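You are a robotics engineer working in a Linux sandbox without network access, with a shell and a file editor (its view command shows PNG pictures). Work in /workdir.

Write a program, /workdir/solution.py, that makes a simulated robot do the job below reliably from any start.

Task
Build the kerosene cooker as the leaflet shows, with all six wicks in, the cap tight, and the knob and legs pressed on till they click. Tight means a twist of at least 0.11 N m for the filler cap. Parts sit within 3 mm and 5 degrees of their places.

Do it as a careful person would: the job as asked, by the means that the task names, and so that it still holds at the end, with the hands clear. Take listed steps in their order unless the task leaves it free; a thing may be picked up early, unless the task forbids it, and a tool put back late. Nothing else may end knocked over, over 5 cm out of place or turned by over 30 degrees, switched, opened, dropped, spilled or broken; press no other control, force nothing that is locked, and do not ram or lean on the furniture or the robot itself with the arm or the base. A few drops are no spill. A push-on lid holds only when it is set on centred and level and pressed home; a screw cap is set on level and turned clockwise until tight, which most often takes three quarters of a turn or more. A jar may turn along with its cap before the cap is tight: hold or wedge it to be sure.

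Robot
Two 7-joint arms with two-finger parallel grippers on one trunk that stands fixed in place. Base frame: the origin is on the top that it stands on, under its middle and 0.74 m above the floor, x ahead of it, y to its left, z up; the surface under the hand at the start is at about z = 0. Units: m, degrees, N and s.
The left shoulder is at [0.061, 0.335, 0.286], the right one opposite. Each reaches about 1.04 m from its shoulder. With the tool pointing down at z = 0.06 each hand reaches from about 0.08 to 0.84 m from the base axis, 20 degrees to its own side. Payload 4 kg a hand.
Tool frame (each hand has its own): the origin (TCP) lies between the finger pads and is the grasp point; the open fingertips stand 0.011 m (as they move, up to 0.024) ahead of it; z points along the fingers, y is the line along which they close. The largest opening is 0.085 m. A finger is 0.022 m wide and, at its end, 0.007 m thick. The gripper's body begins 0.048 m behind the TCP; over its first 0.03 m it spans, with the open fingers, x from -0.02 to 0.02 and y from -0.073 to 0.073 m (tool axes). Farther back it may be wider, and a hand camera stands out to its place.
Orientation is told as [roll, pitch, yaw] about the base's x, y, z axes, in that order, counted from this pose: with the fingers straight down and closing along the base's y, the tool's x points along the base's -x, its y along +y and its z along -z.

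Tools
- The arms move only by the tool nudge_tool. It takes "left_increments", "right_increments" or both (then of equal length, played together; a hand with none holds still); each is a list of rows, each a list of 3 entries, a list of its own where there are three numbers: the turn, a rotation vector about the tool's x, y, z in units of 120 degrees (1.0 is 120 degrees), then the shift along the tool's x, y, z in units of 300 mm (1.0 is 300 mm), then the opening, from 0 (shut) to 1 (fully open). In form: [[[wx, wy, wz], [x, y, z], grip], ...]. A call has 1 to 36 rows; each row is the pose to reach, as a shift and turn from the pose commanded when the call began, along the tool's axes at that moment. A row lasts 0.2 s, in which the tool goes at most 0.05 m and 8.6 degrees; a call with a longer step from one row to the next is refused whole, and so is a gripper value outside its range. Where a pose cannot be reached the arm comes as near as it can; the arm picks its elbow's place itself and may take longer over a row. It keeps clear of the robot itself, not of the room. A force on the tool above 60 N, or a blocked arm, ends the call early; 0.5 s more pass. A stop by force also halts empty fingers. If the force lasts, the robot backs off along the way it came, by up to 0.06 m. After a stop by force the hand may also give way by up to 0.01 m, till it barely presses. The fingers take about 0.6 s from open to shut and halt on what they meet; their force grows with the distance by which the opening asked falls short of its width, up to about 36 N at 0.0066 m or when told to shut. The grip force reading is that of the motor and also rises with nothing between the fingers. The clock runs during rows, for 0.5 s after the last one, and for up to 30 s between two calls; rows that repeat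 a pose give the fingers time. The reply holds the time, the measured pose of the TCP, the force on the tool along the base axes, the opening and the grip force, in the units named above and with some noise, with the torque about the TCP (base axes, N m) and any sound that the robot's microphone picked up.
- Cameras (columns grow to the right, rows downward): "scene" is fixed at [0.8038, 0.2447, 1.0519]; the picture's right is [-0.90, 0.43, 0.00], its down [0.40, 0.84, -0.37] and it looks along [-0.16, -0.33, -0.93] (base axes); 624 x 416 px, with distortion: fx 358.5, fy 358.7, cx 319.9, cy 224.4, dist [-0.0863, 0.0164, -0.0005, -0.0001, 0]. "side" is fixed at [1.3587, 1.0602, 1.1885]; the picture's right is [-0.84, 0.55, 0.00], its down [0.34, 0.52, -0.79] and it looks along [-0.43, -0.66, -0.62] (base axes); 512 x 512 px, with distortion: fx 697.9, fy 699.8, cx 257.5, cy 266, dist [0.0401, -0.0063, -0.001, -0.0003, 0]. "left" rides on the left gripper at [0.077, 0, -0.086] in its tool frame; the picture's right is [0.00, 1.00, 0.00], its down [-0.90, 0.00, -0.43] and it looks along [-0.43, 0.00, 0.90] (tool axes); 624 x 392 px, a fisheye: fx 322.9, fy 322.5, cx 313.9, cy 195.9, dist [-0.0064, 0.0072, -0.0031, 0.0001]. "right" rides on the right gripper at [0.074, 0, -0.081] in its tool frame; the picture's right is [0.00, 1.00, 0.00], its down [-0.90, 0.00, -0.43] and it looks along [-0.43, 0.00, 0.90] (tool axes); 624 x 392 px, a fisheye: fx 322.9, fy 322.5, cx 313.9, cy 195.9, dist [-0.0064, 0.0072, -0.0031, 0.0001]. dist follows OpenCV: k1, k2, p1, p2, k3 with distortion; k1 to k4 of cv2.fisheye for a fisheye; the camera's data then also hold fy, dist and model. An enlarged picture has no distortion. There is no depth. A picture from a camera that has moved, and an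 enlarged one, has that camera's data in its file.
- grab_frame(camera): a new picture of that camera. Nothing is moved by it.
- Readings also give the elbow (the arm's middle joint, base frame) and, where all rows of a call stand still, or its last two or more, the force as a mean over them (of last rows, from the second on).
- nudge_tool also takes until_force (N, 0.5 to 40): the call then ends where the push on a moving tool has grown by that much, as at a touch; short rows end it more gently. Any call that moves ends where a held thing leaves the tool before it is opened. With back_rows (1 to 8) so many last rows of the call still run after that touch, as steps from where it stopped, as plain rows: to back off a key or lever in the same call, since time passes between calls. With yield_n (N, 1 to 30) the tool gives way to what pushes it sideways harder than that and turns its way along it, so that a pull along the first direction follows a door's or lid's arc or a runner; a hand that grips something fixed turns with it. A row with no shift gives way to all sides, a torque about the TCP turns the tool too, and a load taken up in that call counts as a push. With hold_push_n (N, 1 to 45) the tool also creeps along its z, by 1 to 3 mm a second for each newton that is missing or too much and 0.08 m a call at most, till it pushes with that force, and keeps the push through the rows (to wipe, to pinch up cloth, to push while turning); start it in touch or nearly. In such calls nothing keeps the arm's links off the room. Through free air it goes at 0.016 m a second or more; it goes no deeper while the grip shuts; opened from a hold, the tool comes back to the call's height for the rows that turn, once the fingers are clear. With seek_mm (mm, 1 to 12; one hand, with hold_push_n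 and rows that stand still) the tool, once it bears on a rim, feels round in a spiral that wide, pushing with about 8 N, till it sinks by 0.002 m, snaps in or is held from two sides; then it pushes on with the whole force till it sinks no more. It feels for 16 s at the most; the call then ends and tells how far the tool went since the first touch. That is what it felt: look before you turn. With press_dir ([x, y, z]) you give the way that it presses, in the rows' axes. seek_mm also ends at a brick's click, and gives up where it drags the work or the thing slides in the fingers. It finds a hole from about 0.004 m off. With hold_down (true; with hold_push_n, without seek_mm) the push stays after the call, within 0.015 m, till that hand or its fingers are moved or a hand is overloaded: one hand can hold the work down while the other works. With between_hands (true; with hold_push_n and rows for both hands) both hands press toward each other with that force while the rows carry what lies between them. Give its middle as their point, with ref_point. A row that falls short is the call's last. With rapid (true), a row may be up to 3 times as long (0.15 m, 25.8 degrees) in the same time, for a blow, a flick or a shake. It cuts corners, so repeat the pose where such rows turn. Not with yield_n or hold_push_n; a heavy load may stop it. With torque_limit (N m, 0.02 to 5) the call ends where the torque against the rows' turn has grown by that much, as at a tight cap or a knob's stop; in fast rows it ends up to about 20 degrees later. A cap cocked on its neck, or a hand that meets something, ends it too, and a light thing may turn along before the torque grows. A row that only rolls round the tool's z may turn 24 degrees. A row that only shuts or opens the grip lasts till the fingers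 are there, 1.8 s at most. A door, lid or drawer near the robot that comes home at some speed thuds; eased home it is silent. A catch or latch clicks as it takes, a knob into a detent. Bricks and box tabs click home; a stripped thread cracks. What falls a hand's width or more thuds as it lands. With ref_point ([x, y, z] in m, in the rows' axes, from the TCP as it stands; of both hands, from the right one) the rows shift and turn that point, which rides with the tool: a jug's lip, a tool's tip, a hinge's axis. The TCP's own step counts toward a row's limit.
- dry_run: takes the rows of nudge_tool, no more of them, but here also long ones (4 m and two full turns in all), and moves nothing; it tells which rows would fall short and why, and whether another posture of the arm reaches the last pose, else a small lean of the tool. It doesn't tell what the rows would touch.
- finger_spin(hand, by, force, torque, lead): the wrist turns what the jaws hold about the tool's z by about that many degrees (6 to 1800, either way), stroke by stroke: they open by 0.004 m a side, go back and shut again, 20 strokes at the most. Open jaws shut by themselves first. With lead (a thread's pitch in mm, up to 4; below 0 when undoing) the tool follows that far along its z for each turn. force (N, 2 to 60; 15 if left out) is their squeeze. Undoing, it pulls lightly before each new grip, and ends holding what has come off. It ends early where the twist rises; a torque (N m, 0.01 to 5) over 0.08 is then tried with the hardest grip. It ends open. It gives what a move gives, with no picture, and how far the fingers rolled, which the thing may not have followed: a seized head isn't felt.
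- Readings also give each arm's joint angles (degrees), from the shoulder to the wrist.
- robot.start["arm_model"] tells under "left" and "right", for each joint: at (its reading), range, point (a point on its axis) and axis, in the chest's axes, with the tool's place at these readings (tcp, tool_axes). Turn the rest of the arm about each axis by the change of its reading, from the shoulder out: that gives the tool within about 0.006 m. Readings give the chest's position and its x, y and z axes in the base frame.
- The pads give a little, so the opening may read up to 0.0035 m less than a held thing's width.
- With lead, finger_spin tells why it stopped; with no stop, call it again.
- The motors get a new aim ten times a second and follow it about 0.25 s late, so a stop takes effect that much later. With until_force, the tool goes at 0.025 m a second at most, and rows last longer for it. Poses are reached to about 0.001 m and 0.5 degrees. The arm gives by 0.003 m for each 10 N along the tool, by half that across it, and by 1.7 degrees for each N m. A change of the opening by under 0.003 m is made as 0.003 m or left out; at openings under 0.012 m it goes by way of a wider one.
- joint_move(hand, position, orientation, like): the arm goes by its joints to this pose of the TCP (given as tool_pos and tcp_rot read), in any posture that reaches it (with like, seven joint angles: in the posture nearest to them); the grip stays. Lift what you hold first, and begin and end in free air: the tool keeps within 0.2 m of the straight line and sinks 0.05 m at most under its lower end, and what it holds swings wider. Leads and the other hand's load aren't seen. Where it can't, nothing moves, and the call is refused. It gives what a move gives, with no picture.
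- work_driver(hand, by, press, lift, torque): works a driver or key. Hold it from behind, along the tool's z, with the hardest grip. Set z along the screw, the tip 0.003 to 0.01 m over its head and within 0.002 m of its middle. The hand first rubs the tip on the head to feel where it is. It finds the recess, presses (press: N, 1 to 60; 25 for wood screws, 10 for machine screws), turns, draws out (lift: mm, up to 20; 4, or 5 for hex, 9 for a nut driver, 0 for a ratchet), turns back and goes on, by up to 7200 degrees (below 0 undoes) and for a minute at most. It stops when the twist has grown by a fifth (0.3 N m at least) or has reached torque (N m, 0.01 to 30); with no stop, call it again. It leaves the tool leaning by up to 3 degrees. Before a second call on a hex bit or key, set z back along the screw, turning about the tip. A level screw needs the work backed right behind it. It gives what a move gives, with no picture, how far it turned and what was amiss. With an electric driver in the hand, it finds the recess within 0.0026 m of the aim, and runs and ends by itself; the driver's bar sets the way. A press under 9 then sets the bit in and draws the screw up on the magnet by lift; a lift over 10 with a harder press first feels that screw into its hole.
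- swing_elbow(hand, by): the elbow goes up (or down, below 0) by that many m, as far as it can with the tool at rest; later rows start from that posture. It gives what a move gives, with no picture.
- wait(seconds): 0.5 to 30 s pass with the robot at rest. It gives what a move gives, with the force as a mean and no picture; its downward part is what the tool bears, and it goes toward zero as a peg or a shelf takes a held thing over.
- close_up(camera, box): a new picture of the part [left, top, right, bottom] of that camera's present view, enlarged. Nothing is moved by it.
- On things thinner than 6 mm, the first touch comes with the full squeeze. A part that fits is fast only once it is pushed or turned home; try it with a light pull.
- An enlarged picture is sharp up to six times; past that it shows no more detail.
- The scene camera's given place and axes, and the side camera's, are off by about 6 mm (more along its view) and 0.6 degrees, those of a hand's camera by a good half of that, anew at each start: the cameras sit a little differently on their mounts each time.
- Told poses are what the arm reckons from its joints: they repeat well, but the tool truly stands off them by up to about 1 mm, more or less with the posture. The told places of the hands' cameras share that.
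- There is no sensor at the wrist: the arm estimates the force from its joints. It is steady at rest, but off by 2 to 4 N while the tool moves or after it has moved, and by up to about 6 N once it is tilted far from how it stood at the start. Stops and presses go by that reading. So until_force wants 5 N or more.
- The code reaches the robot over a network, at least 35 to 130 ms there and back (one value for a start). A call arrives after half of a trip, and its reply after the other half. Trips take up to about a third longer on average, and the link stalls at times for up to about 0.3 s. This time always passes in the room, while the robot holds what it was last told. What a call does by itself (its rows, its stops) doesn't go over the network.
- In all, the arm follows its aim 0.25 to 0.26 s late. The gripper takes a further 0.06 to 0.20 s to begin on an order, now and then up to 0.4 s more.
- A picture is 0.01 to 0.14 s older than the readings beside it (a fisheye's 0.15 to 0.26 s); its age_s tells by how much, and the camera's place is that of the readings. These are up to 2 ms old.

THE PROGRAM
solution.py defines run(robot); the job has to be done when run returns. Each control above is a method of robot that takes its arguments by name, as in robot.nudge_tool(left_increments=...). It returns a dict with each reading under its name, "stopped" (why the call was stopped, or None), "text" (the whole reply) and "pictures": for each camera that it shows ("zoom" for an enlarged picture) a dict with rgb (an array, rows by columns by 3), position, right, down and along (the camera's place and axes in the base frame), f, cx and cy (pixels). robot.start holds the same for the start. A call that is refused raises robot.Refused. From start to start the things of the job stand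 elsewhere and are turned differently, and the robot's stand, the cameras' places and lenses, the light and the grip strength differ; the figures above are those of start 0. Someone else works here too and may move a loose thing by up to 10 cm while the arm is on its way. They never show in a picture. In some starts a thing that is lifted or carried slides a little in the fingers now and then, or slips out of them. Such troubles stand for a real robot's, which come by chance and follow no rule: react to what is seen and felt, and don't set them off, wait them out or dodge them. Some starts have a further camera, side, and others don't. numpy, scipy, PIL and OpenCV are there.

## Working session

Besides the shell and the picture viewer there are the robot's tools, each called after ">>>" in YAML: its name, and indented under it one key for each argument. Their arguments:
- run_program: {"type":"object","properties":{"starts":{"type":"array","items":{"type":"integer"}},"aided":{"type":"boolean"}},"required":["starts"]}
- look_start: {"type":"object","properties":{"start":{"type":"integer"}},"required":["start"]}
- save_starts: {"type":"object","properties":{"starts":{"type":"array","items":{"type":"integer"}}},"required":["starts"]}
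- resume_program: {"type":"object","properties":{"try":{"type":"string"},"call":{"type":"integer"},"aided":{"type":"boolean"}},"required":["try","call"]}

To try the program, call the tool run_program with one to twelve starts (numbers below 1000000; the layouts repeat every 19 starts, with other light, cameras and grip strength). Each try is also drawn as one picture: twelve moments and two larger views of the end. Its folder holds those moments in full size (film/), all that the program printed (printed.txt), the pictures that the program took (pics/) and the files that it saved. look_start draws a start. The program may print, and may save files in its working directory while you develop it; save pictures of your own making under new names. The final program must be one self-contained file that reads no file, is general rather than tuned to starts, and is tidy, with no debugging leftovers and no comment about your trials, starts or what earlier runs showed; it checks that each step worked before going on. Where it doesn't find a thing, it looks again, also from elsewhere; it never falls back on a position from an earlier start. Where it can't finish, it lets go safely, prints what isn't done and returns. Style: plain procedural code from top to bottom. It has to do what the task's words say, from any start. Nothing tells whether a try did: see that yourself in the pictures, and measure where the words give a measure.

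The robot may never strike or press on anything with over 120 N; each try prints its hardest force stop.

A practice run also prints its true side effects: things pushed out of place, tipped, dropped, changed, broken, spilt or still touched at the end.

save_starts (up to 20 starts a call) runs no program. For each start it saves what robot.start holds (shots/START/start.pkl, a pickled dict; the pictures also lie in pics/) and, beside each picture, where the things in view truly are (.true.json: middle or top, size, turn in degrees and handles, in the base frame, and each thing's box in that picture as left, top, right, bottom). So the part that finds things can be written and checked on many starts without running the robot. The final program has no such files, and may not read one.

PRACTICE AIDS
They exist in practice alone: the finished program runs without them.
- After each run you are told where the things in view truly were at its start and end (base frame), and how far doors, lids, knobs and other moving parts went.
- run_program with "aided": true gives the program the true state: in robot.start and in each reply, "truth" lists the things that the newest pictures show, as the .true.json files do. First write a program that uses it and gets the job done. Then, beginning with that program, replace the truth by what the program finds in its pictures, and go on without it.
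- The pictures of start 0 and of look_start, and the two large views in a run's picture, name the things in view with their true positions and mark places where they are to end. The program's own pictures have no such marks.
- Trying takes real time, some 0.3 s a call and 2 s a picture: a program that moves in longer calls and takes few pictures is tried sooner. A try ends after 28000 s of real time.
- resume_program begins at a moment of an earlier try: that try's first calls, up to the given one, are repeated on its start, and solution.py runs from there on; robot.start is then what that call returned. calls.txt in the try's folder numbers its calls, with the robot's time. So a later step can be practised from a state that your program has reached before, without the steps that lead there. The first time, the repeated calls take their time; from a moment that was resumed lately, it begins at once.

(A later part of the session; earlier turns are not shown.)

```bash
cd /workdir && cat dev/src/80_work.py
```

```text
# ---------------------------------------------------------------- taking and putting down

def lose_sight(name, point):
    S.last_seen[name] = np.array(point)
    S.things.pop(name, None)
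    raise Again(f"the {name} is not where it was")


def look_again(hand, name):
    """Measures a thing from just above it, and looks around if it is not as it was."""
    kind, expected = S.things[name]
    middle = middle_of(kind, expected)
    view = photograph(hand, middle, size_of(kind) + 0.015)
    T, share = refit(name, kind, expected, [view])
    if share < 0.55:
        score, T = settle_on(name, kind, [view], middle, 0.012, 0.0015)
        note("second look", name, share, score, fmt(T))  #DBG
        T, share = refit(name, kind, T, [view], 1.0)
        if score < 0.45 or share < 0.45:
            lose_sight(name, middle)
    T = keep_spin(kind, expected, right_way_round(name, kind, T, [view]))
    note("look", name, share, fmt(T), np.round((T - expected)[:3, 3] / MM, 1))  #DBG
    S.things[name] = (kind, T)
    return T


def check_load(hand):
    held = S.held[hand]
    if width_of(hand) < held.width - 2.5 * MM:
        del S.held[hand]
        print(f"the {held.name} slipped out of the fingers")
        note("dropped", held.name, fmt(tool_pose(hand) @ held.pose))  #DBG
        lose_sight(held.name, middle_of(held.kind, tool_pose(hand) @ held.pose))


def take(name, plan):
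    hand, kind, expected = plan.hand, S.things[name][0], plan.start
    S.things[name] = (kind, expected)
    note("take", name, hand, "lean", plan.grip.lean, plan.grip.from_top, "cost", plan.cost)  #DBG
    make_way(hand)
    S.opening[hand] = plan.width
    hover = shifted(plan.pick, UP * HOVER)
    travel(hand, hover)
    if off_pose(hand, hover):
        straighten(hand)
        raise Again("the arm did not get there")
    T = look_again(hand, name)
    if np.linalg.norm((T - expected)[:3, 3]) > 0.005 or turn_between(T, expected) > 6:
        raise Again(f"the {name} lies otherwise than planned")
    pick = T @ inverse(expected) @ plan.pick
    line_to(hand, shifted(pick, UP * min(0.045, SHAPES[kind].height / 2 + 0.012)))
    line_to(hand, pick, 0.004, rest=1, until_force=10)
    if tool_pose(hand)[2, 3] > pick[2, 3] + 0.0025:
        line_to(hand, hover, rest=1)
        raise Again("the fingers met something")
    set_opening(hand, 0)
    note("gripped", width_of(hand) / MM, S.reading[hand + "_finger_force"], np.round((tool_pose(hand) - pick)[:3, 3] / MM, 1))  #DBG
    if not -3.6 * MM < width_of(hand) - plan.grip.thickness < 2.5 * MM or width_of(hand) < 1.2 * MM:
        set_opening(hand, plan.width)
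        line_to(hand, hover, rest=1)
        raise Again(f"the fingers missed the {name}")
    in_tool = inverse(tool_pose(hand)) @ T
    in_tool[1, 3] = (inverse(pick) @ T)[1, 3]
    S.held[hand] = SimpleNamespace(name=name, kind=kind, pose=in_tool, width=width_of(hand), grip=plan.grip,
                                   origin=T)
    rise(hand, 0.03, 0.008)
    check_load(hand)


def carry(hand, goal):
    """Brings the load to a pose in free air."""
    for _ in range(2):
        tool = goal @ inverse(S.held[hand].pose)
        travel(hand, tool)
        check_load(hand)
        if not off_pose(hand, tool):
            return
    raise Again(f"the arm cannot bring the {S.held[hand].name} to its place")


def measure_load(hand):
    """Finds how the load really sits in the fingers; it may have slid or swung."""
    held = S.held[hand]
    kind, hiding = held.kind, others_than()
    view = photograph(hand, middle_of(kind, tool_pose(hand) @ held.pose), size_of(kind) + 0.008)
    check_load(hand)
    expected, pads = view.tool @ held.pose, view.tool @ pose(UP * 0.015)
    T, share = fit(kind, expected, [view], (0.8, 0.5, 0.4, 0.5, 0.8, 0.5), pads, hiding)
    loose, loose_share = fit(kind, expected, [view], (2.5, 0.5, 3, 1, 5, 1), pads, hiding, coarse=1.6 * MM)
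    if max(share, loose_share) < 0.6:
        slides = [shifted(pads @ turn_y(swing) @ inverse(pads) @ expected, -UP * down * MM)
                  for swing in range(-24, 25, 3) for down in range(-6, 16, 2)]
        for _, rough in best_matches(kind, [view], slides, grid((0, 0), 0.003, 0.0015), 0.0015, 3):
            other = fit(kind, rough, [view], (1.5, 1.5, 1.5, 1, 2, 1), pads, hiding)
            loose, loose_share = max((loose, loose_share), other, key=lambda found: found[1])
    note("load", share, np.round((inverse(view.tool) @ T - held.pose)[:3, 3] / MM, 1), turn_between(T, expected), "loose", loose_share, np.round((inverse(view.tool) @ loose - held.pose)[:3, 3] / MM, 1), turn_between(loose, expected))  #DBG
    if loose_share > share + 0.05:
        T, share = loose, loose_share
    if share > 0.35:
        held.pose = inverse(view.tool) @ keep_spin(kind, expected, T)


def let_go(hand):
    held = S.held.pop(hand)
    S.things[held.name] = (held.kind, tool_pose(hand) @ held.pose)
    set_opening(hand, held.grip.release)
    rise(hand, HOVER, rest=1)


def load_pose(hand):
    return tool_pose(hand) @ S.held[hand].pose


def lower(hand, goal, force, deeper):
    """Lowers the load to a pose, slowly at the end, and stops where it bears on something."""
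    tool = goal @ inverse(S.held[hand].pose)
    start, end = tool_pose(hand), shifted(tool, -UP * deeper)
    near = shifted(tool, UP * min(0.024, start[2, 3] - tool[2, 3]))
    reply = play(hand, between(start, near, 0.004) + between(near, end, 0.002) + [end], until_force=force)
    check_load(hand)
    note("lowered", np.round((load_pose(hand) - goal)[:3, 3] / MM, 1), bool(reply["stopped"]), reply[hand + "_wrist_force"], reply.get("heard", ""))  #DBG


def free_spots(name, near):
    """Level places on the boards and the table with room around them, the handiest first."""
    kind, cloud = S.things[name][0], obstacles([name])
    corners = [apply(T, SHAPES["board"].lines[:, :3]) for other, T in S.things.values() if other == "board"]
    table = cv2.convexHull(np.vstack(corners + list(S.shoulder.values()))[:, :2].astype(np.float32))
    size, spots = size_of(kind), grid(near, 0.44, 0.02) @ np.eye(2, 3)
    inside = np.array([cv2.pointPolygonTest(table, tuple(spot[:2]), True) for spot in spots]) - size
    spots[:, 2] = floor_under(spots, size + 0.008)
    level = (spots[:, 2] == floor_under(spots, -size - 0.008)) & (spots[:, 2] <= BOARD_TOP)
    away = np.linalg.norm(spots[:, :2] - near[:2], axis=1)
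    sound = level & ((inside > 0.02) | (away < MM))
    spots, cloud = spots[sound], cloud[cloud[:, 2] > BOARD_TOP + 0.002][::2]
    gaps = np.linalg.norm(spots[:, None, :2] - cloud[:, :2], axis=2)
    room = gaps.min(axis=1) - size
    headroom = (gaps - 0.6 * cloud[:, 2]).min(axis=1)
    merit = np.minimum(room, 0.06) + 0.5 * np.minimum(headroom, 0.08) - 0.12 * away[sound]
    chosen = []
    for k in np.argsort(-merit):
        if room[k] > 0.012 and all(np.linalg.norm(spots[k] - other) > 0.06 for other in chosen):
            chosen.append(spots[k])
    return chosen[:8]


def put_down(hand, goal):
    held = S.held[hand]
    above = max(lift_needed(goal, box_around(held.kind), obstacles(), 0.0), 0) + 0.02
    carry(hand, shifted(goal, UP * above))
    measure_load(hand)
    goal = keep_spin(held.kind, load_pose(hand), goal)
    line_to(hand, shifted(goal, UP * (above - 0.008)) @ inverse(held.pose), 0.008)
    for _ in range(2):
        lower(hand, goal, 8, 0.3 * MM)
        if (load_pose(hand) - goal)[2, 3] < 0.003:
            break
    let_go(hand)
    S.things[held.name] = (held.kind, goal)


def put_back_loads():
    """Frees the hands by setting what they hold down where it was taken from."""
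    for hand, held in list(S.held.items()):
        try:
            put_down(hand, held.origin)
        except (Again, S.robot.Refused):
            if hand in S.held:
                line_to(hand, shifted(tool_pose(hand), -UP * load_pose(hand)[2, 3]), until_force=8)
                let_go(hand)


def set_aside(name, plan_onward):
    """Stands a thing up on a free spot from which it can be taken to its place. One that is upside
    down or hemmed in is first laid on its side, or just moved to where there is room."""
    kind, T = S.things[name]
    form, spots = SHAPES[kind], free_spots(name, middle_of(kind, T))
    upright = [turn_z(a) for a in range(0, 360, 15)]
    on_side = [pose(UP * form.radius) @ turn @ turn_y(side) @ pose(-UP * form.height / 2)
               for turn in upright for side in (90, -90)]
    upside_down = [end_for_end(kind, turn) for turn in upright]
    ladder = [upright] * (form.radius > 0.01) + [on_side] * (kind in CAN_LIE) + [upside_down] * (kind in CAN_FLIP)

    def plan_to(start, stances, spot):
        return plan_move(name, start, [shifted(stance, spot) for stance in stances], GRIPS[kind], 0.04)

    for rung, stances in enumerate(ladder):
        plans = []
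        for spot in spots if tilt_of(stances[0]) > tilt_of(T) - 125 else ():
            plan = plan_to(T, stances, spot)
            onward = plan and (plan_to(plan.goal, ladder[rung - 1], spot) if rung else plan_onward(plan.goal))
            if onward:
                plans.append((plan.cost + onward.cost + 0.15 * len(plans), plan))
            if len(plans) == 3:
                break
        if plans:
            plan = min(plans, key=lambda choice: choice[0])[1]
            note("set aside", name, fmt(plan.goal))  #DBG
            take(name, plan)
            put_down(plan.hand, plan.goal)
            return
    raise Trouble(f"there is no way to grip the {name}")


# ---------------------------------------------------------------- building

def step(name, kind, at, seat, entry):
    """A part goes at (x, y) on the tank, with its foot at the height seat; it engages below entry."""
    return SimpleNamespace(name=name, kind=kind, seat=pose(np.array([*at, seat]) * MM), depth=(entry - seat) * MM)


STEPS = ([step("knob", "knob", SPINDLE, 61, 73), step("cap", "cap", NECK, 57.5, 67)]
         + [step(f"wick {k + 1}", "wick", at, 67, 87) for k, at in enumerate(TUBES)]
         + [step("small sleeve", "small sleeve", (0, 0), 67, 79), step("wide sleeve", "wide sleeve", (0, 0), 61, 67),
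            step("spreader", "spreader", (0, 0), 125, 132), step("shield", "shield", (0, 0), 55, 61)]
         + [step(f"leg {k + 1}", "leg", at, 55, 71) for k, at in enumerate(SOCKETS)]
         + [step("ring", "ring", (0, 0), 163, 176)])
LEFT_TO_GO = {"knob": 0.0075, "cap": 0.0062, "leg": 0.009, "wick": 0.012, "small sleeve": 0.006, "ring": 0.006}


def seat_of(job):
    return S.things["tank"][1] @ job.seat


def move_tank(T):
    """Notes the tank's new pose, and with it that of all that is on it."""
    change = pose(T[:3, 3]) @ turn_z(heading(T[:3, 0])) @ inverse(S.things["tank"][1])
    for name in ["tank"] + S.done:
        S.things[name] = (S.things[name][0], change @ S.things[name][1])


def measure_place(hand, job):
    """Measures the tank afresh around a part's place. Returns how far that place has moved."""
    held, tank, seat = S.held.get(hand), S.things["tank"][1], seat_of(job)
    point = apply(tank, (*job.seat[:2, 3] * 0.7, 0.065))
    view = photograph(hand, point, 0.075 if SHAPES[job.kind].radius < 0.015 and job.kind != "leg" else 0.11)
    hiding = others_than("tank") + ([(held.kind, view.tool @ held.pose)] if held else [])
    T, share = fit("tank", tank, [view], (1.5, 1.5, 0.4, 0.05, 0.05, 0.5), pose(point), hiding, coarse=1.2 * MM)
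    note("tank", share, fmt(T), np.round((T - tank)[:3, 3] / MM, 1))  #DBG
    if share < 0.5:
        T = find_tank(hand)
    move_tank(T)
    return np.linalg.norm((seat_of(job) - seat)[:3, 3])


def find_tank(hand):
    """Looks for the tank from higher up, where it has been moved."""
    tank, held = S.things["tank"][1], S.held.get(hand)
    view = look_at(hand, apply(tank, UP * 0.06), 0.2, 0.36, off_axis=-8 if held else 12)
    rough = best_matches("tank", [view], [pose(turn=tank[:3, :3]) @ turn_z(a) for a in range(-45, 46, 3)],
                         grid(tank[:2, 3], 0.12, 0.003), 0.003)[0][1]
    T, share = fit("tank", rough, [view], (4, 4, 0.4, 0.05, 0.05, 3), coarse=1.6 * MM)
    note("find tank", share, fmt(T))  #DBG
    return T if share > 0.3 else tank


def hover_height(job):
    return lift_needed(seat_of(job), box_around(job.kind), obstacles([job.name]), 0.0) + 0.018


def plan_mount(job, T):
    grips = [grip for grip in GRIPS[job.kind] if grip.from_top
             and abs(grip.lean) <= {"cap": 0, "wick": 61, "leg": 61}.get(job.kind, 30)]
    seat = seat_of(job)
    return plan_move(job.name, T, [seat @ spin for spin in spins_of(job.kind)], grips, hover_height(job),
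                     seat[:3, 3] + UP * (job.depth + 0.002) if job.kind == "leg" else None)


def feel_in(hand, job, goal):
    """Lets the load bear lightly on its place and feel round until it sinks in."""
    line_to(hand, shifted(goal, UP * (job.depth + 0.003)) @ inverse(S.held[hand].pose), 0.003, rest=1)
    tool = tool_pose(hand)
    reply = play(hand, [tool] * 2, hold_push_n=5, seek_mm=4, press_dir=(-tool[2, :3]).tolist())
    check_load(hand)
    note("felt", np.round((load_pose(hand) - goal)[:3, 3] / MM, 1), reply["stopped"], reply.get(f"the {hand} tool went since the first touch"), reply.get("heard", ""))  #DBG


def insert(hand, job, goal):
    """Brings the load over its place, measures both and lowers it in. The knob and the cap fit so
    closely that they are felt in, as is any other part that lands on a rim."""
    held, above = S.held[hand], hover_height(job)
    in_tank = keep_spin(job.kind, inverse(S.things["tank"][1]) @ goal, job.seat)
    for attempt in range(4):
        for _ in range(3):
            hover = shifted(S.things["tank"][1] @ in_tank, UP * above)
            carry(hand, hover)
            if measure_place(hand, job) < 0.008 and not off_pose(hand, hover @ inverse(held.pose)):
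                break
        measure_load(hand)
        goal = S.things["tank"][1] @ in_tank
        line_to(hand, shifted(goal, UP * (above - 0.009)) @ inverse(held.pose), 0.006)
        if job.kind in ("knob", "cap") or attempt % 2:
            lower(hand, shifted(goal, UP * (job.depth + 0.006)), 10, 0) if above > job.depth + 0.02 else None
            feel_in(hand, job, goal)
        else:
            lower(hand, goal, 10, 1.5 * MM)
        off = (load_pose(hand) - goal)[:3, 3]
        if off[2] < LEFT_TO_GO.get(job.kind, 0.0035) and np.linalg.norm(off[:2]) < 0.007:
            return
        rise(hand, above - off[2], 0.006, rest=1)
    raise Again(f"the {job.name} does not go into its place")


def press_home(hand, job):
    """Presses a knob or leg down in the grip; it may slide in the fingers before it clicks."""
    end = shifted(tool_pose(hand), -UP * ((load_pose(hand) - seat_of(job))[2, 3] + 0.006))
    reply = line_to(hand, end, 0.001, rest=2, until_force=22)
    note("press", np.round((load_pose(hand) - seat_of(job))[:3, 3] / MM, 1), bool(reply["stopped"]), reply[hand + "_wrist_force"], reply.get("heard", ""))  #DBG


def push_on(job):
    """Presses a knob or leg down with the shut fingertips. Returns the hand that did it."""
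    top = seat_of(job) @ pose(UP * SHAPES[job.kind].height)
    cloud, choices = obstacles([job.name]), []
    for hand in HANDS:
        for lean in (0, 15, -15, 28, -28):
            tips = pose((0, 3.5 * MM * (job.kind == "leg"), 0)) @ turn_y(lean) @ DOWN @ pose(
                (9.5 * MM * -np.sign(lean), 0, -finger_tip(0)))
            tools = [top @ spin @ tips for spin in spins_of(job.kind)]
            choices += [(cost + abs(lean) / 8 + np.abs(joints - joints_of(hand)).max() / 200, hand, T)
                        for cost, T, joints in usable(hand, tools, 0, cloud, 0.03)]
    if not choices:
        raise Trouble(f"no hand can press the {job.name}")
    _, hand, T = min(choices, key=lambda choice: choice[0])
    make_way(hand)
    S.opening[hand] = 0
    travel(hand, shifted(T, UP * 0.03))
    line_to(hand, shifted(T, UP * 0.012))
    clicks = S.clicks
    for force in (25, 38):
        reply = line_to(hand, shifted(T, -UP * 0.014), 0.0015, rest=2, until_force=force)
        note("push", np.round((tool_pose(hand) - T)[:3, 3] / MM, 1), bool(reply["stopped"]), reply[hand + "_wrist_force"], reply.get("heard", ""))  #DBG
        if S.clicks > clicks:
            break
    line_to(hand, shifted(T, UP * 0.03))
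    S.opening[hand] = 0.04
    rise(hand, 0.025, rest=2)
    return hand


def height_over_seat(hand, job):
    """Looks at a part in its place. Returns its pose there and how clearly it shows."""
    kind = job.kind
    seat = keep_spin(kind, S.things[job.name][1], seat_of(job))
    view = photograph(hand, middle_of(kind, seat), size_of(kind) + 0.02)
    slack = (0.25, 0.25, 2, 0.5, 0.5, 1) if SHAPES[kind].radius < 0.015 else (0.6, 0.6, 2, 1, 1, 1)
    T, share = max((fit(kind, shifted(seat, UP * up), [view], slack, seat, others_than(job.name), coarse=1.2 * MM)
                    for up in (0, job.depth / 2)), key=lambda found: found[1])
    note("seat", job.name, share, np.round((T - seat)[:3, 3] / MM, 1), tilt_of(T))  #DBG
    return T, share


def square_up(hand, job):
    """Takes the cap anew on its neck, with the tool upright and right over it."""
    held = S.held[hand]
    cap = keep_spin("cap", load_pose(hand), pose(load_pose(hand)[:3, 3]))
    tool = keep_spin("cap", tool_pose(hand), cap @ held.grip.tool)
    if off_pose(hand, tool) or np.linalg.norm((tool_pose(hand) - tool)[:2, 3]) > 0.002:
        set_opening(hand, held.grip.release + 0.004)
        line_to(hand, shifted(tool, UP * 0.006), 0.004)
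        line_to(hand, tool, 0.002, rest=1)
        set_opening(hand, 0)
        held.pose = inverse(tool_pose(hand)) @ cap


def screw_on(hand, job):
    """Turns the cap till the wrist feels it tight. One that binds long before the thread's end sits
    askew, and is undone to be set on anew."""
    square_up(hand, job)
    held, turned = S.held[hand], 0
    for _ in range(4):
        reply = command("finger_spin", hand=hand, by=900, torque=0.18, lead=2.0)
        turned += abs(reply.get("fingers rolled", 0))
        note("spin", reply["stopped"], turned, reply.get("heard", ""), np.round((load_pose(hand) - seat_of(job))[:3, 3] / MM, 1))  #DBG
        if "twist" in str(reply["stopped"]) and turned > 560 or turned > 1700:
            break
    if "twist" in str(reply["stopped"]) and turned > 560:
        held.grip = SimpleNamespace(release=width_of(hand))
        return
    command("finger_spin", hand=hand, by=-min(turned + 180, 900), force=40, lead=-2.0)
    set_opening(hand, 0)
    line_to(hand, shifted(tool_pose(hand), UP * 0.02), 0.002, until_force=6)
    raise Again("the cap did not screw on")


def check_seat(hand, job):
    """Looks whether a part sits in its place, from a second side if in doubt; otherwise notes where it is."""
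    seat, slim = seat_of(job), SHAPES[job.kind].radius < 0.015
    for second in (False, True):
        if second:
            aside = polar(0.1, heading(tool_pose(hand)[:3, 0]) + 90)
            travel(hand, look_pose(hand, middle_of(job.kind, seat), size_of(job.kind) + 0.2, aside=aside))
            measure_place(hand, job)
        T, share = height_over_seat(hand, job)
        off = (T - seat_of(job))[:3, 3]
        if share > 0.35 and tilt_of(T) < (5 if slim else 2.5) and off[2] < (0.004 if slim else 0.0028):
            S.things[job.name] = (job.kind, keep_spin(job.kind, T, seat_of(job)))
            return
    if share < 0.35:
        lose_sight(job.name, middle_of(job.kind, seat))
    S.things[job.name] = (job.kind, T)
    raise Again(f"the {job.name} does not sit right")


def mount(job):
    if job.name not in S.things:
        find(job.name, job.kind)
    plan = plan_mount(job, S.things[job.name][1])
    if plan is None and examine(job.name, job.kind, middle_of(*S.things[job.name])):
        plan = plan_mount(job, S.things[job.name][1])
    if plan is None:
        set_aside(job.name, lambda T: plan_mount(job, T))
        raise Again(f"the {job.name} has been set down for a new grip")
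    hand = plan.hand
    take(job.name, plan)
    clicks = S.clicks
    insert(hand, job, plan.goal)
    if job.kind == "cap":
        screw_on(hand, job)
    if job.kind in ("knob", "leg") and S.clicks == clicks:
        press_home(hand, job)
    let_go(hand)
    if job.kind in ("knob", "leg") and S.clicks == clicks:
        hand = push_on(job)
    height_over_seat(hand, job) if job.kind in ("knob", "leg", "cap") else 0  #DBG
    if job.kind == "cap" or job.kind in ("knob", "leg") and S.clicks > clicks:
        S.things[job.name] = (job.kind, seat_of(job))
    else:
        check_seat(hand, job)
    if job.kind in ("knob", "leg") and S.clicks == clicks:
        print(f"the {job.name} is in its place, but was not heard to click")
    S.done.append(job.name)


def complete(job):
    for _ in range(10):
        try:
            return mount(job)
        except (Again, S.robot.Refused) as reason:
            print(reason)
            note("again:", reason)  #DBG
            put_back_loads()
    raise Trouble(f"the {job.name} could not be fitted")


def survey():
    """Finds all the things, starting from the scene camera's view or else from that of a hand."""
    for camera in ("scene",) + HANDS:
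        try:
            find_layout(camera)
            for hand, row, kinds in (("right", "leg", ("shield", "wide sleeve", "small sleeve", "spreader", "cap")),
                                     ("left", "wick", ("ring", "knob"))):
                calibrate(hand, yaw_known=hand == "left")
                survey_board(hand, survey_views(hand, S.things[hand + " board"][1][:3, 3]), row, kinds)
            return
        except Trouble as reason:
            print(reason)
    raise Trouble("the work was not found")


def run(robot):
    set_up(robot)
    try:
        survey()
        for job in STEPS:
            complete(job)
        print("the cooker is built")
    except (Trouble, robot.Refused) as reason:
        print(f"stopped: {reason}; not done:", ", ".join(job.name for job in STEPS if job.name not in S.done))
        note("stopped:", reason)  #DBG
        put_back_loads()
    for hand in HANDS:
        go_home(hand)
    note("end", len(S.done))  #DBG
```

```bash
cd /workdir && cat dev/src/10_head.py dev/src/20_shapes.py dev/src/30_vision.py
```

```text
"""Builds the kerosene cooker in the leaflet's order: knob and cap, six wicks, small sleeve, wide
sleeve, flame spreader, heat shield, three legs, pan ring.

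Every thing has a small outline model. It is found by matching that outline to the edges in the
cameras' pictures, measured again just before it is gripped, once more in the fingers, and a last
time in its place. Poses are 4 x 4 matrices in the base frame; a thing's own frame lies in the
middle of its foot, with z along its axis.
"""
from types import SimpleNamespace

import cv2
import numpy as np
from scipy.optimize import least_squares
from scipy.spatial.transform import Rotation

MM = 0.001
HANDS = ("left", "right")
UP = np.array([0.0, 0.0, 1.0])
BOARD_TOP = 9 * MM

S = SimpleNamespace()


class Trouble(Exception):
    """A step that cannot be carried out as things stand."""


    """Something turned out otherwise than planned; the step is planned anew."""


# ---------------------------------------------------------------- poses

def unit(v):
    return v / (np.linalg.norm(v, axis=-1, keepdims=True) + 1e-12)


def pose(position=(0, 0, 0), turn=None):
    T = np.eye(4)
    T[:3, 3] = position
    if turn is not None:
        T[:3, :3] = turn
    return T


def turn_by(rotvec):
    return pose(turn=Rotation.from_rotvec(rotvec).as_matrix())


def turn_z(degrees):
    c, s = np.cos(np.radians(degrees)), np.sin(np.radians(degrees))
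    return np.array([[c, -s, 0, 0], [s, c, 0, 0], [0, 0, 1, 0], [0, 0, 0, 1.0]])


def turn_y(degrees):
    c, s = np.cos(np.radians(degrees)), np.sin(np.radians(degrees))
    return np.array([[c, 0, s, 0], [0, 1, 0, 0], [-s, 0, c, 0], [0, 0, 0, 1.0]])


def inverse(T):
    return pose(-T[:3, :3].T @ T[:3, 3], T[:3, :3].T)


def apply(T, points):
    return np.asarray(points) @ T[:3, :3].T + T[:3, 3]


def shifted(T, by):
    return pose(T[:3, 3] + by, T[:3, :3])


def rotvec_of(T):
    return Rotation.from_matrix(T[:3, :3]).as_rotvec()


def angle_between(a, b):
    return np.degrees(np.arccos(np.clip(unit(a) @ unit(b), -1, 1)))


def turn_between(A, B):
    return np.degrees(np.arccos(np.clip((np.sum(A[:3, :3] * B[:3, :3]) - 1) / 2, -1, 1)))


def tilt_of(T):
    return angle_between(T[:3, 2], UP)


def heading(v):
    return np.degrees(np.arctan2(v[1], v[0]))


def polar(radius, degrees):
    return radius * np.cos(np.radians(degrees)), radius * np.sin(np.radians(degrees))


def grid(centre, reach, step):
    steps = np.arange(-round(reach / step), round(reach / step) + 1) * step
    return np.stack(np.meshgrid(centre[0] + steps, centre[1] + steps), axis=-1).reshape(-1, 2)


DOWN = turn_y(180)


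# ---------------------------------------------------------------- the things' shapes, in mm

def shape(radius, height, circles=(), walls=(), solids=(), lines=(), colour=None, face=()):
    """circles: (r, z, x, y) edges; walls: (r, z0, z1, x, y) cylinders whose sides show;
    solids: (r_in, r_out, z0, z1, x, y) tubes that hide and obstruct; lines: straight edges;
    face: points that should show the named colour."""
    def table(rows, width):
        return np.array([list(row) + [0] * (width - len(row)) for row in rows], float).reshape(-1, width) * MM
    return SimpleNamespace(radius=radius * MM, height=height * MM, circles=table(circles, 4),
                           walls=table(walls, 5), solids=table(solids, 6), lines=table(lines, 6),
                           colour=colour, face=table(face, 3))


def around(radius, z, count):
    return [(*polar(radius, 360 * k / count), z) for k in range(count)]


def polygon(corners):
    return [(*a, *b) for a, b in zip(corners, corners[1:] + corners[:1])]


def tube_shape(outer, inner, height, colour=None, face=()):
    return shape(outer, height, [(outer, height), (inner + 0.5, height), (outer, 0), (inner + 0.5, 0)],
                 [(outer, 0, height)], [(inner, outer, 0, height)], colour=colour, face=face)


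TUBES = [polar(34, 30 + 60 * k) for k in range(6)]
SOCKETS = [polar(85, 60 + 120 * k) for k in range(3)]
NECK = polar(85, 0)
SPINDLE = polar(85, 120)
FINS = (0, 120, 240)
TANK_LEVELS = ((103, 55), (56, 61.5), (42.7, 67.5), (20.7, 79.5))

SHAPES = {
    "tank": shape(
        105, 87,
        [(100, 55), (105, 50), (54.6, 61), (41, 67), (18.5, 79), (9.1, 65, *NECK), (6.3, 65, *NECK),
         (2.8, 73.2, *SPINDLE)]
        + [(r, z, *at) for at in TUBES for r, z in ((6.8, 87), (4.6, 85.6))]
        + [(r, 71.1, *at) for at in SOCKETS for r in (10.5, 8)],
        [(4, 56, 71.5, *SPINDLE), (9.1, 56, 65, *NECK)],
        [(0, 105, 0, 50), (0, 100, 50, 55), (0, 56, 55, 60), (0, 42.7, 60, 66), (0, 20.7, 66, 77.5),
         (0, 9.1, 55, 65, *NECK), (0, 4, 55, 72, *SPINDLE)]
        + [(5.7, 6.8, 66, 87, *at) for at in TUBES] + [(0, 10.5, 55, 71, *at) for at in SOCKETS],
        colour="green", face=around(68, 55, 12)),
    "board": shape(205, 9, lines=polygon([(150, 140, 9), (-150, 140, 9), (-150, -140, 9), (150, -140, 9)]),
                   colour="bright", face=[(x, y, 9) for x in (-135, 0, 135) for y in (-125, 0, 125)]),
    "leaflet": shape(270, 253, lines=polygon([(0, 215, 0), (0, -215, 0), (-160, -215, 253), (-160, 215, 253)]),
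                     colour="white", face=[(-160 * k, y, 253 * k) for k in (0.04, 0.35, 0.65, 0.9)
                                           for y in (-205, -100, 0, 100, 205)]),
    "cap": shape(13.1, 17, [(12, 17.1), (13, 16.1), (13.1, 0), (9.6, 0)], [(13.1, 0, 16)],
                 [(9.6, 13.1, 0, 16), (0, 13.1, 14, 16)], colour="red", face=around(6, 12, 3) + around(6, 5, 3)),
    "knob": shape(11.5, 18, [(10.5, 18.1), (11.5, 17), (11.6, 0), (4.8, 0)], [(11.5, 0, 17)],
                  [(0, 11.4, 0, 17)], colour="white", face=around(6, 16, 5)),
    "wick": shape(4, 40, [(2.93, 40), (3.92, 38.9), (3.92, 0.8)], [(3.92, 1, 39)], [(0, 3.9, 0.8, 39)],
                  colour="white", face=around(1.2, 40, 3)),
    "small sleeve": tube_shape(24.45, 21.5, 65),
    "wide sleeve": tube_shape(46.55, 43.6, 75),
    "spreader": shape(29, 26, [(6, 26.1), (7.45, 24.6), (28.5, 10.1), (28.9, 7.3), (20.5, 0)], [(7.45, 11, 24.5)],
                      [(0, 29, 7, 9.7), (0, 20.5, 0, 7), (0, 7.4, 10, 24.5)]),
    "shield": tube_shape(60.2, 57.4, 100, colour="dark", face=around(59, 80, 8)),
    "leg": shape(6, 121, [(1.9, 121), (5.75, 108), (5.9, 0.6)], [(6, 1, 108), (3.3, 109, 118.5)],
                 [(0, 6, 0.8, 108), (0, 3.3, 108, 119)]),
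    "ring": shape(
        96, 27, [(77.9, 4), (62.6, 4)] + [(r, 4, *at) for at in SOCKETS for r in (11, 4.4)],
        solids=[(63, 77.5, 0, 4)] + [(4.3, 11, 0, 4, *at) for at in SOCKETS]
        + [(0, 3, 4, 27, *polar(r, fin)) for fin in FINS for r in range(39, 76, 5)],
        lines=[(*apply(turn_z(fin), (37, y, 26.5)), *apply(turn_z(fin), (76, y, 26.5)))
               for fin in FINS for y in (-2.8, 2.8)],
        colour="dark", face=around(70, 4, 12)),
    "cap bore": shape(9.6, 17, [(9.6, 0)]),
    "knob bore": shape(4.8, 18, [(4.8, 0)]),
    "wick holder": shape(7.5, 16, [(7.5, 16), (5.2, 16), (7.5, 0)], [(7.5, 0, 16)], [(5.2, 7.5, 0, 16)]),
    "leg holder": shape(10, 25, [(10, 25), (7.4, 25), (10, 0)], [(10, 0, 25)], [(7.4, 10, 0, 25)]),
}
ROWS = {"wick": 40 * (np.arange(6) - 2.5), "leg": 70 * (np.arange(3) - 1.0)}
SHAPES["wick row"] = shape(
    45, 40, [(r, z, 0, y) for y in ROWS["wick"] for r, z in ((3.8, 40), (7.5, 16))],
    [(r, z0, z1, 0, y) for y in ROWS["wick"] for r, z0, z1 in ((4, 16, 40), (7.5, 0, 16))],
    [(0, 7.5, 0, 16, 0, y) for y in ROWS["wick"]])
SHAPES["leg row"] = shape(
    45, 40, [(r, z, 0, y) for y in ROWS["leg"] for r, z in ((6, 108), (10, 25))],
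    [(r, z0, z1, 0, y) for y in ROWS["leg"] for r, z0, z1 in ((6, 25, 108), (10, 0, 25))],
    [(0, 10, 0, 25, 0, y) for y in ROWS["leg"]])


def middle_of(kind, T):
    return apply(T, (0, 0, SHAPES[kind].height / 2))


def end_for_end(kind, T):
    return T @ pose(UP * SHAPES[kind].height) @ turn_y(180)


def size_of(kind):
    return np.hypot(SHAPES[kind].radius, SHAPES[kind].height / 2)


def finger_tip(width):
    """How far the fingertips stand ahead of the tool's origin at this opening."""
    return np.sqrt(0.05715 ** 2 - (width / 2 - 0.0049) ** 2) - 0.0328


def with_mirror_images(boxes):
    return np.array(boxes + [(x0, -y1, z0, x1, -y0, z1) for x0, y0, z0, x1, y1, z1 in boxes])


def hand_boxes(width):
    """The gripper as boxes (low corner, high corner) in the tool frame."""
    half, tip = width / 2 / MM, finger_tip(width) / MM
    finger = [(-11, half, tip - 38, 11, half + 7.5, tip),
              (-8, half + 7, tip - 40, 8, half + 13.5, tip - 6),
              (-16, half - 1, tip - 56, 16, half + 32, tip - 38)]
    body = [(-23, -min(half + 49, 77), tip - 72, 23, min(half + 49, 77), tip - 54),
            (-23, -77, -100, 23, 77, tip - 72),
            (-56, -17, -123, -28, 17, -82),
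            (30, -17, -125, 100, 17, -77),
            (-41, -41, -200, 41, 41, -97),
            (30, -51, -166, 80, 51, -137),
            (-49, -49, -355, 49, 49, -200)]
    return np.vstack([with_mirror_images(finger), body]).reshape(-1, 2, 3) * MM


def finger_screen(width):
    """The boxes, in the tool frame, that hide things from the hand's own camera."""
    half, tip = width / 2 / MM, finger_tip(width) / MM
    finger = [(-11.3, half, tip - 38, 11.3, half + 7.5, tip), (-8, half + 7, tip - 40, 8, half + 13.5, tip - 6),
              (-15, half + 1, tip - 50, 15, half + 17, tip - 38), (-8, half + 15, -70, 8, half + 32, tip - 44),
              (-20, min(half, 25), -70, 20, half + 17, tip - 50), (-8, half + 30, -70, 8, half + 49, tip - 54),
              (-20, 0, -100, 20, 70, -54)]
    return with_mirror_images(finger).reshape(-1, 2, 3) * MM


def outline(kind, T, eye, spacing, fewest=8):
    """Points and tangents, in the thing's own frame, of the edges that it shows to an eye."""
    form = SHAPES[kind]
    eye = apply(inverse(T), eye)
    points, tangents = [], []
    for r, z, x, y in form.circles:
        count = int(np.clip(2 * np.pi * r / spacing, fewest, 72))
        a = (np.arange(count) + 0.5) * 2 * np.pi / count
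        points.append(np.c_[x + r * np.cos(a), y + r * np.sin(a), np.full(count, z)])
        tangents.append(np.c_[-np.sin(a), np.cos(a), np.zeros(count)])
    lines = list(form.lines)
    for r, z0, z1, x, y in form.walls:
        away = np.hypot(eye[0] - x, eye[1] - y)
        if away > 1.5 * r:
            for side in (-1, 1):
                dx, dy = polar(r, heading(eye[:2] - (x, y)) + side * np.degrees(np.arccos(r / away)))
                lines.append(np.array([x + dx, y + dy, z0, x + dx, y + dy, z1]))
    for line in lines:
        run = line[3:] - line[:3]
        count = int(min(np.linalg.norm(np.cross(run, unit(eye - line[:3]))) / spacing, 36))
        points.append(line[:3] + run * ((np.arange(count) + 0.5) / max(count, 1))[:, None])
        tangents.append(np.tile(unit(run), (count, 1)))
    points, tangents = np.vstack(points), np.vstack(tangents)
    free = ~behind_solids(points, eye, form.solids, 0.35 * MM)
    return points[free], tangents[free]


def behind_solids(points, eye, solids, shrink):
    """Which points are hidden from the eye by upright tubes (all in one frame)."""
    inner, outer, z0, z1, x, y = solids.T[:, :, None]
    ray = eye - points
    rise = np.where(np.abs(ray[:, 2]) < 1e-9, 1e-9, ray[:, 2])
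    a, b = (z0 + shrink - points[:, 2]) / rise, (z1 - shrink - points[:, 2]) / rise
    enter, leave = np.maximum(np.minimum(a, b), 0), np.minimum(np.maximum(a, b), 1)
    dx, dy = points[:, 0] - x, points[:, 1] - y
    nearest = -(dx * ray[:, 0] + dy * ray[:, 1]) / (ray[:, 0] ** 2 + ray[:, 1] ** 2 + 1e-12)
    radii = [np.hypot(dx + t * ray[:, 0], dy + t * ray[:, 1])
             for t in (np.clip(nearest, enter, leave), enter, leave)]
    hollow = (inner > 0) & (np.maximum(radii[1], radii[2]) < inner + shrink)
    return ((enter < leave) & (radii[0] < outer - shrink) & ~hollow).any(axis=0)


def behind_boxes(points, eye, boxes):
    ray = eye - points
    ray = np.where(np.abs(ray) < 1e-9, 1e-9, ray)
    a, b = (boxes[:, None, 0] - points) / ray, (boxes[:, None, 1] - points) / ray
    enter, leave = np.minimum(a, b).max(axis=2), np.maximum(a, b).min(axis=2)
    return (np.maximum(enter, 0) < np.minimum(leave, 1)).any(axis=0)


# ---------------------------------------------------------------- reading pictures

def camera_pose(picture):
    u, _, v = np.linalg.svd(np.c_[picture["right"], picture["down"], picture["along"]])
    return pose(picture["position"], u @ v)


def make_view(camera, picture, tool=None, width=None):
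    rgb = picture["rgb"].astype(np.float32)
    told = camera_pose(picture) if tool is None else tool @ S.mount[camera]
    return SimpleNamespace(camera=camera, told=told, f=picture["f"], rgb=rgb, maps={},
                           centre=np.array([picture["cx"], picture["cy"]]), tool=tool, width=width)


def eye_pose(view):
    return view.told @ S.mount_error[view.camera]


def project(view, points):
    local = apply(inverse(eye_pose(view)), points)
    return local[..., :2] / np.maximum(local[..., 2:], 1e-3) * view.f + view.centre


def pixel_size(view, point):
    return max(apply(inverse(eye_pose(view)), point)[2], 0.02) / view.f


def sample(image, pixels):
    pixels = np.asarray(pixels, np.float32)
    return cv2.remap(image, pixels[..., 0], pixels[..., 1], cv2.INTER_LINEAR, borderMode=cv2.BORDER_CONSTANT)


def gradients(view, blur):
    """Colour gradients along columns and rows, as a share of the brightness nearby."""
    blur = 2 ** (round(2 * np.log2(max(blur, 1))) / 2)
    if blur not in view.maps:
        smooth = cv2.GaussianBlur(view.rgb, (0, 0), blur)
        size = int(12 * blur) | 1
        level = cv2.blur(cv2.blur(smooth, (size, size)), (size, size)) + 20
        view.maps[blur] = [cv2.Sobel(smooth, -1, dx, 1 - dx) * (blur / 8) / level for dx in (1, 0)]
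    return view.maps[blur]


def edge_field(view, blur):
    """Per pixel: how surely an edge runs there, times (cos, sin) of twice its normal's angle."""
    key = ("edges", round(2 * np.log2(max(blur, 1))))
    if key not in view.maps:
        gx, gy = gradients(view, blur / 1.4)
        xx, yy, xy = (gx * gx).sum(axis=2), (gy * gy).sum(axis=2), (gx * gy).sum(axis=2)
        field = np.dstack([xx - yy, 2 * xy]) / (xx + yy + 0.07 ** 2)[..., None]
        view.maps[key] = cv2.GaussianBlur(field, (0, 0), max(blur / 2, 0.5))
    return view.maps[key]


def colour_field(view, colour):
    """Per pixel: how well it shows a colour, from 0 to 1, judged against the rest of the picture."""
    if colour not in view.maps:
        log = np.log(cv2.GaussianBlur(view.rgb, (0, 0), 1) + 10)
        r, g, b = np.moveaxis(log - np.median(log[::4, ::4], axis=(0, 1)), 2, 0)
        amount = {"red": (r - 2 * g + b - 0.15) / 0.3, "green": (g - r - 0.15) / 0.25,
                  "white": np.minimum((b - 0.1) / 0.3, (b - r + 0.02) / 0.12), "bright": (r - 0.02) / 0.15,
                  "dark": (-r - 0.25) / 0.35}[colour]
        view.maps[colour] = np.clip(amount, 0, 1)
    return view.maps[colour]


def in_sight(view, points, others=()):
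    """Which points lie in the picture and are hidden neither by the fingers nor by other things."""
    eye = eye_pose(view)[:3, 3]
    pixels = project(view, points)
    free = ((pixels > 3) & (pixels < np.array(view.rgb.shape[1::-1]) - 4)).all(axis=1)
    if view.tool is not None:
        to_tool = inverse(view.tool)
        free &= ~behind_boxes(apply(to_tool, points), apply(to_tool, eye), finger_screen(view.width))
    for kind, T in others:
        to_thing = inverse(T)
        free &= ~behind_solids(apply(to_thing, points), apply(to_thing, eye), SHAPES[kind].solids, 0.1 * MM)
    return free


def edge_normals(view, T, points, tangents):
    pixels = project(view, apply(T, points))
    along = unit(project(view, apply(T, points + 0.2 * MM * tangents)) - pixels)
    return pixels, np.c_[-along[:, 1], along[:, 0]]


def scan(kind, views, stances, spots, step):
    """Scores, about 0 to 1, for a thing in each stance (a pose at x = y = 0) on each spot (x, y)."""
    form = SHAPES[kind]
    spacing = max(form.radius, form.height / 2) / 5
    scores = np.zeros((len(stances), len(spots)))
    tiles = np.unique(np.floor((spots - spots.min(axis=0)) / max(0.1, 40 * step)), axis=0, return_inverse=True)[1]
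    for tile in range(tiles.max() + 1):
        chosen = tiles.ravel() == tile
        centre = np.append(spots[chosen].mean(axis=0), 0)
        offsets = np.c_[spots[chosen], np.zeros(chosen.sum())] - centre
        for view in views:
            eye = eye_pose(view)
            to_eye = inverse(eye)
            moved = (offsets @ eye[:3, :3]).astype(np.float32)[:, None]
            field = edge_field(view, step / 2 / pixel_size(view, centre))

            def look_up(image, points):
                local = apply(to_eye, points).astype(np.float32) + moved
                depth = np.float32(view.f) / np.maximum(local[..., 2], 1e-3)
                return cv2.remap(image, local[..., 0] * depth + np.float32(view.centre[0]),
                                 local[..., 1] * depth + np.float32(view.centre[1]), cv2.INTER_LINEAR)

            for k, stance in enumerate(stances):
                T = shifted(stance, centre)
                points, tangents = outline(kind, T, eye[:3, 3], spacing)
                if len(points) < 4:
                    continue
                nx, ny = edge_normals(view, T, points, tangents)[1].T
                wanted = np.c_[nx * nx - ny * ny, 2 * nx * ny].astype(np.float32).ravel()
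                score = look_up(field, apply(T, points)).reshape(len(offsets), -1) @ wanted / len(points)
                if form.colour:
                    shade = look_up(colour_field(view, form.colour), apply(T, form.face)).mean(axis=1)
                    score = score * (0.5 + 0.5 * shade) + 0.15 * shade
                scores[k, chosen] += score / len(views)
    return scores


def best_matches(kind, views, stances, spots, step, count=1, apart=0.0):
    """The best-scoring (score, pose) pairs; with apart, no two of them nearer than that."""
    scores = scan(kind, views, stances, spots, step)
    found = []
    for _ in range(count):
        k, i = np.unravel_index(scores.argmax(), scores.shape)
        found.append((scores[k, i], shifted(stances[k], (*spots[i], 0))))
        near = np.linalg.norm(spots - spots[i], axis=1) < max(apart, 3 * step)
        scores[slice(None) if apart else k, near] = -1
    return found


def match_edges(kind, T, view, scale, others):
    """Pairs each visible outline point with the nearest clear edge across it."""
    form = SHAPES[kind]
    points, tangents = outline(kind, T, eye_pose(view)[:3, 3], max(form.radius, form.height / 2) / 16, 20)
    free = in_sight(view, apply(T, points), others)
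    points, tangents = points[free], tangents[free]
    if len(points) < 6:
        return None
    pixels, normals = edge_normals(view, T, points, tangents)
    blur = max(scale / pixel_size(view, middle_of(kind, T)), 1)
    reach = np.linspace(-5, 5, 21) * blur
    line = pixels[:, None] + normals[:, None] * reach[:, None]
    gx, gy = (sample(g, line) for g in gradients(view, blur))
    nx, ny = normals.T[:, :, None, None]
    across, along = np.linalg.norm(gx * nx + gy * ny, axis=2), np.linalg.norm(gx * ny - gy * nx, axis=2)
    before, here, after = across[:, :-2], across[:, 1:-1], across[:, 2:]
    sure = (here >= before) * (here > after) * (here > 1.8 * along[:, 1:-1]) * here ** 2 / (here ** 2 + 0.035 ** 2)
    row, best = np.arange(len(points)), (sure * np.exp(-(reach[1:-1] / blur) ** 2 / 18)).argmax(axis=1)
    before, here, after = before[row, best], here[row, best], after[row, best]
    offset = reach[best + 1] + blur / 4 * np.clip((after - before) / (2 * here - before - after + 1e-9), -1, 1)
    return SimpleNamespace(view=view, points=points, normals=normals, edges=pixels + normals * offset[:, None],
                           offset=offset, sure=sure[row, best], blur=blur)


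def fit(kind, start, views, spread, frame=None, others=(), coarse=0.8 * MM):
    """Moves a thing's outline onto the pictures' edges. spread tells how far the start pose may be
    off, in mm along and degrees about the axes of frame. Returns the pose and its agreement."""
    frame = pose(middle_of(kind, start), start[:3, :3]) if frame is None else frame
    in_frame = inverse(frame) @ start
    spread = np.array(spread) * np.repeat([MM, np.radians(1)], 3)

    def moved(x):
        return frame @ pose(x[:3] * spread[:3]) @ turn_by(x[3:] * spread[3:]) @ in_frame

    def misses(x, matches):
        T = moved(x)
        return np.concatenate([((project(m.view, apply(T, m.points)) - m.edges) * m.normals).sum(axis=1)
                               for m in matches])

    finest = min(pixel_size(view, middle_of(kind, start)) for view in views)
    scales = [coarse / 2 ** k for k in range(6) if coarse / 2 ** k > 1.3 * finest] + [finest]
    x = np.zeros(6)
    for scale in np.repeat(scales, 3):
        matches = [m for m in (match_edges(kind, moved(x), view, scale, others) for view in views) if m]
        if not matches:
            return start, 0.0
        blur = np.concatenate([np.full(len(m.sure), m.blur) for m in matches])
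        worth = np.concatenate([m.sure * min(1, 60 / len(m.sure)) / (0.7 * m.blur) ** 2 for m in matches])
        miss = misses(x, matches)
        slope = np.stack([(misses(x + 1e-3 * e, matches) - miss) / 1e-3 for e in np.eye(6)], axis=1)
        change = np.zeros(6)
        for width in (4, 2.5, 1.6, 1.6):
            weight = worth / (1 + ((miss + slope @ change) / (width * blur)) ** 2) ** 2
            change = -np.linalg.solve(slope.T * weight @ slope + np.eye(6), slope.T * weight @ miss + x)
        x += change
    return moved(x), agreement(kind, moved(x), views, others)


def agreement(kind, T, views, others=()):
    """The share of a thing's visible outline that lies on an edge of the pictures."""
    matches = [m for m in (match_edges(kind, T, view, 0.15 * MM, others) for view in views) if m]
    hits = [m.sure * np.exp(-(m.offset / (1.6 * m.blur)) ** 2) for m in matches]
    return float(np.concatenate(hits).sum() / max(sum(map(len, hits)), 20)) if hits else 0.0
```

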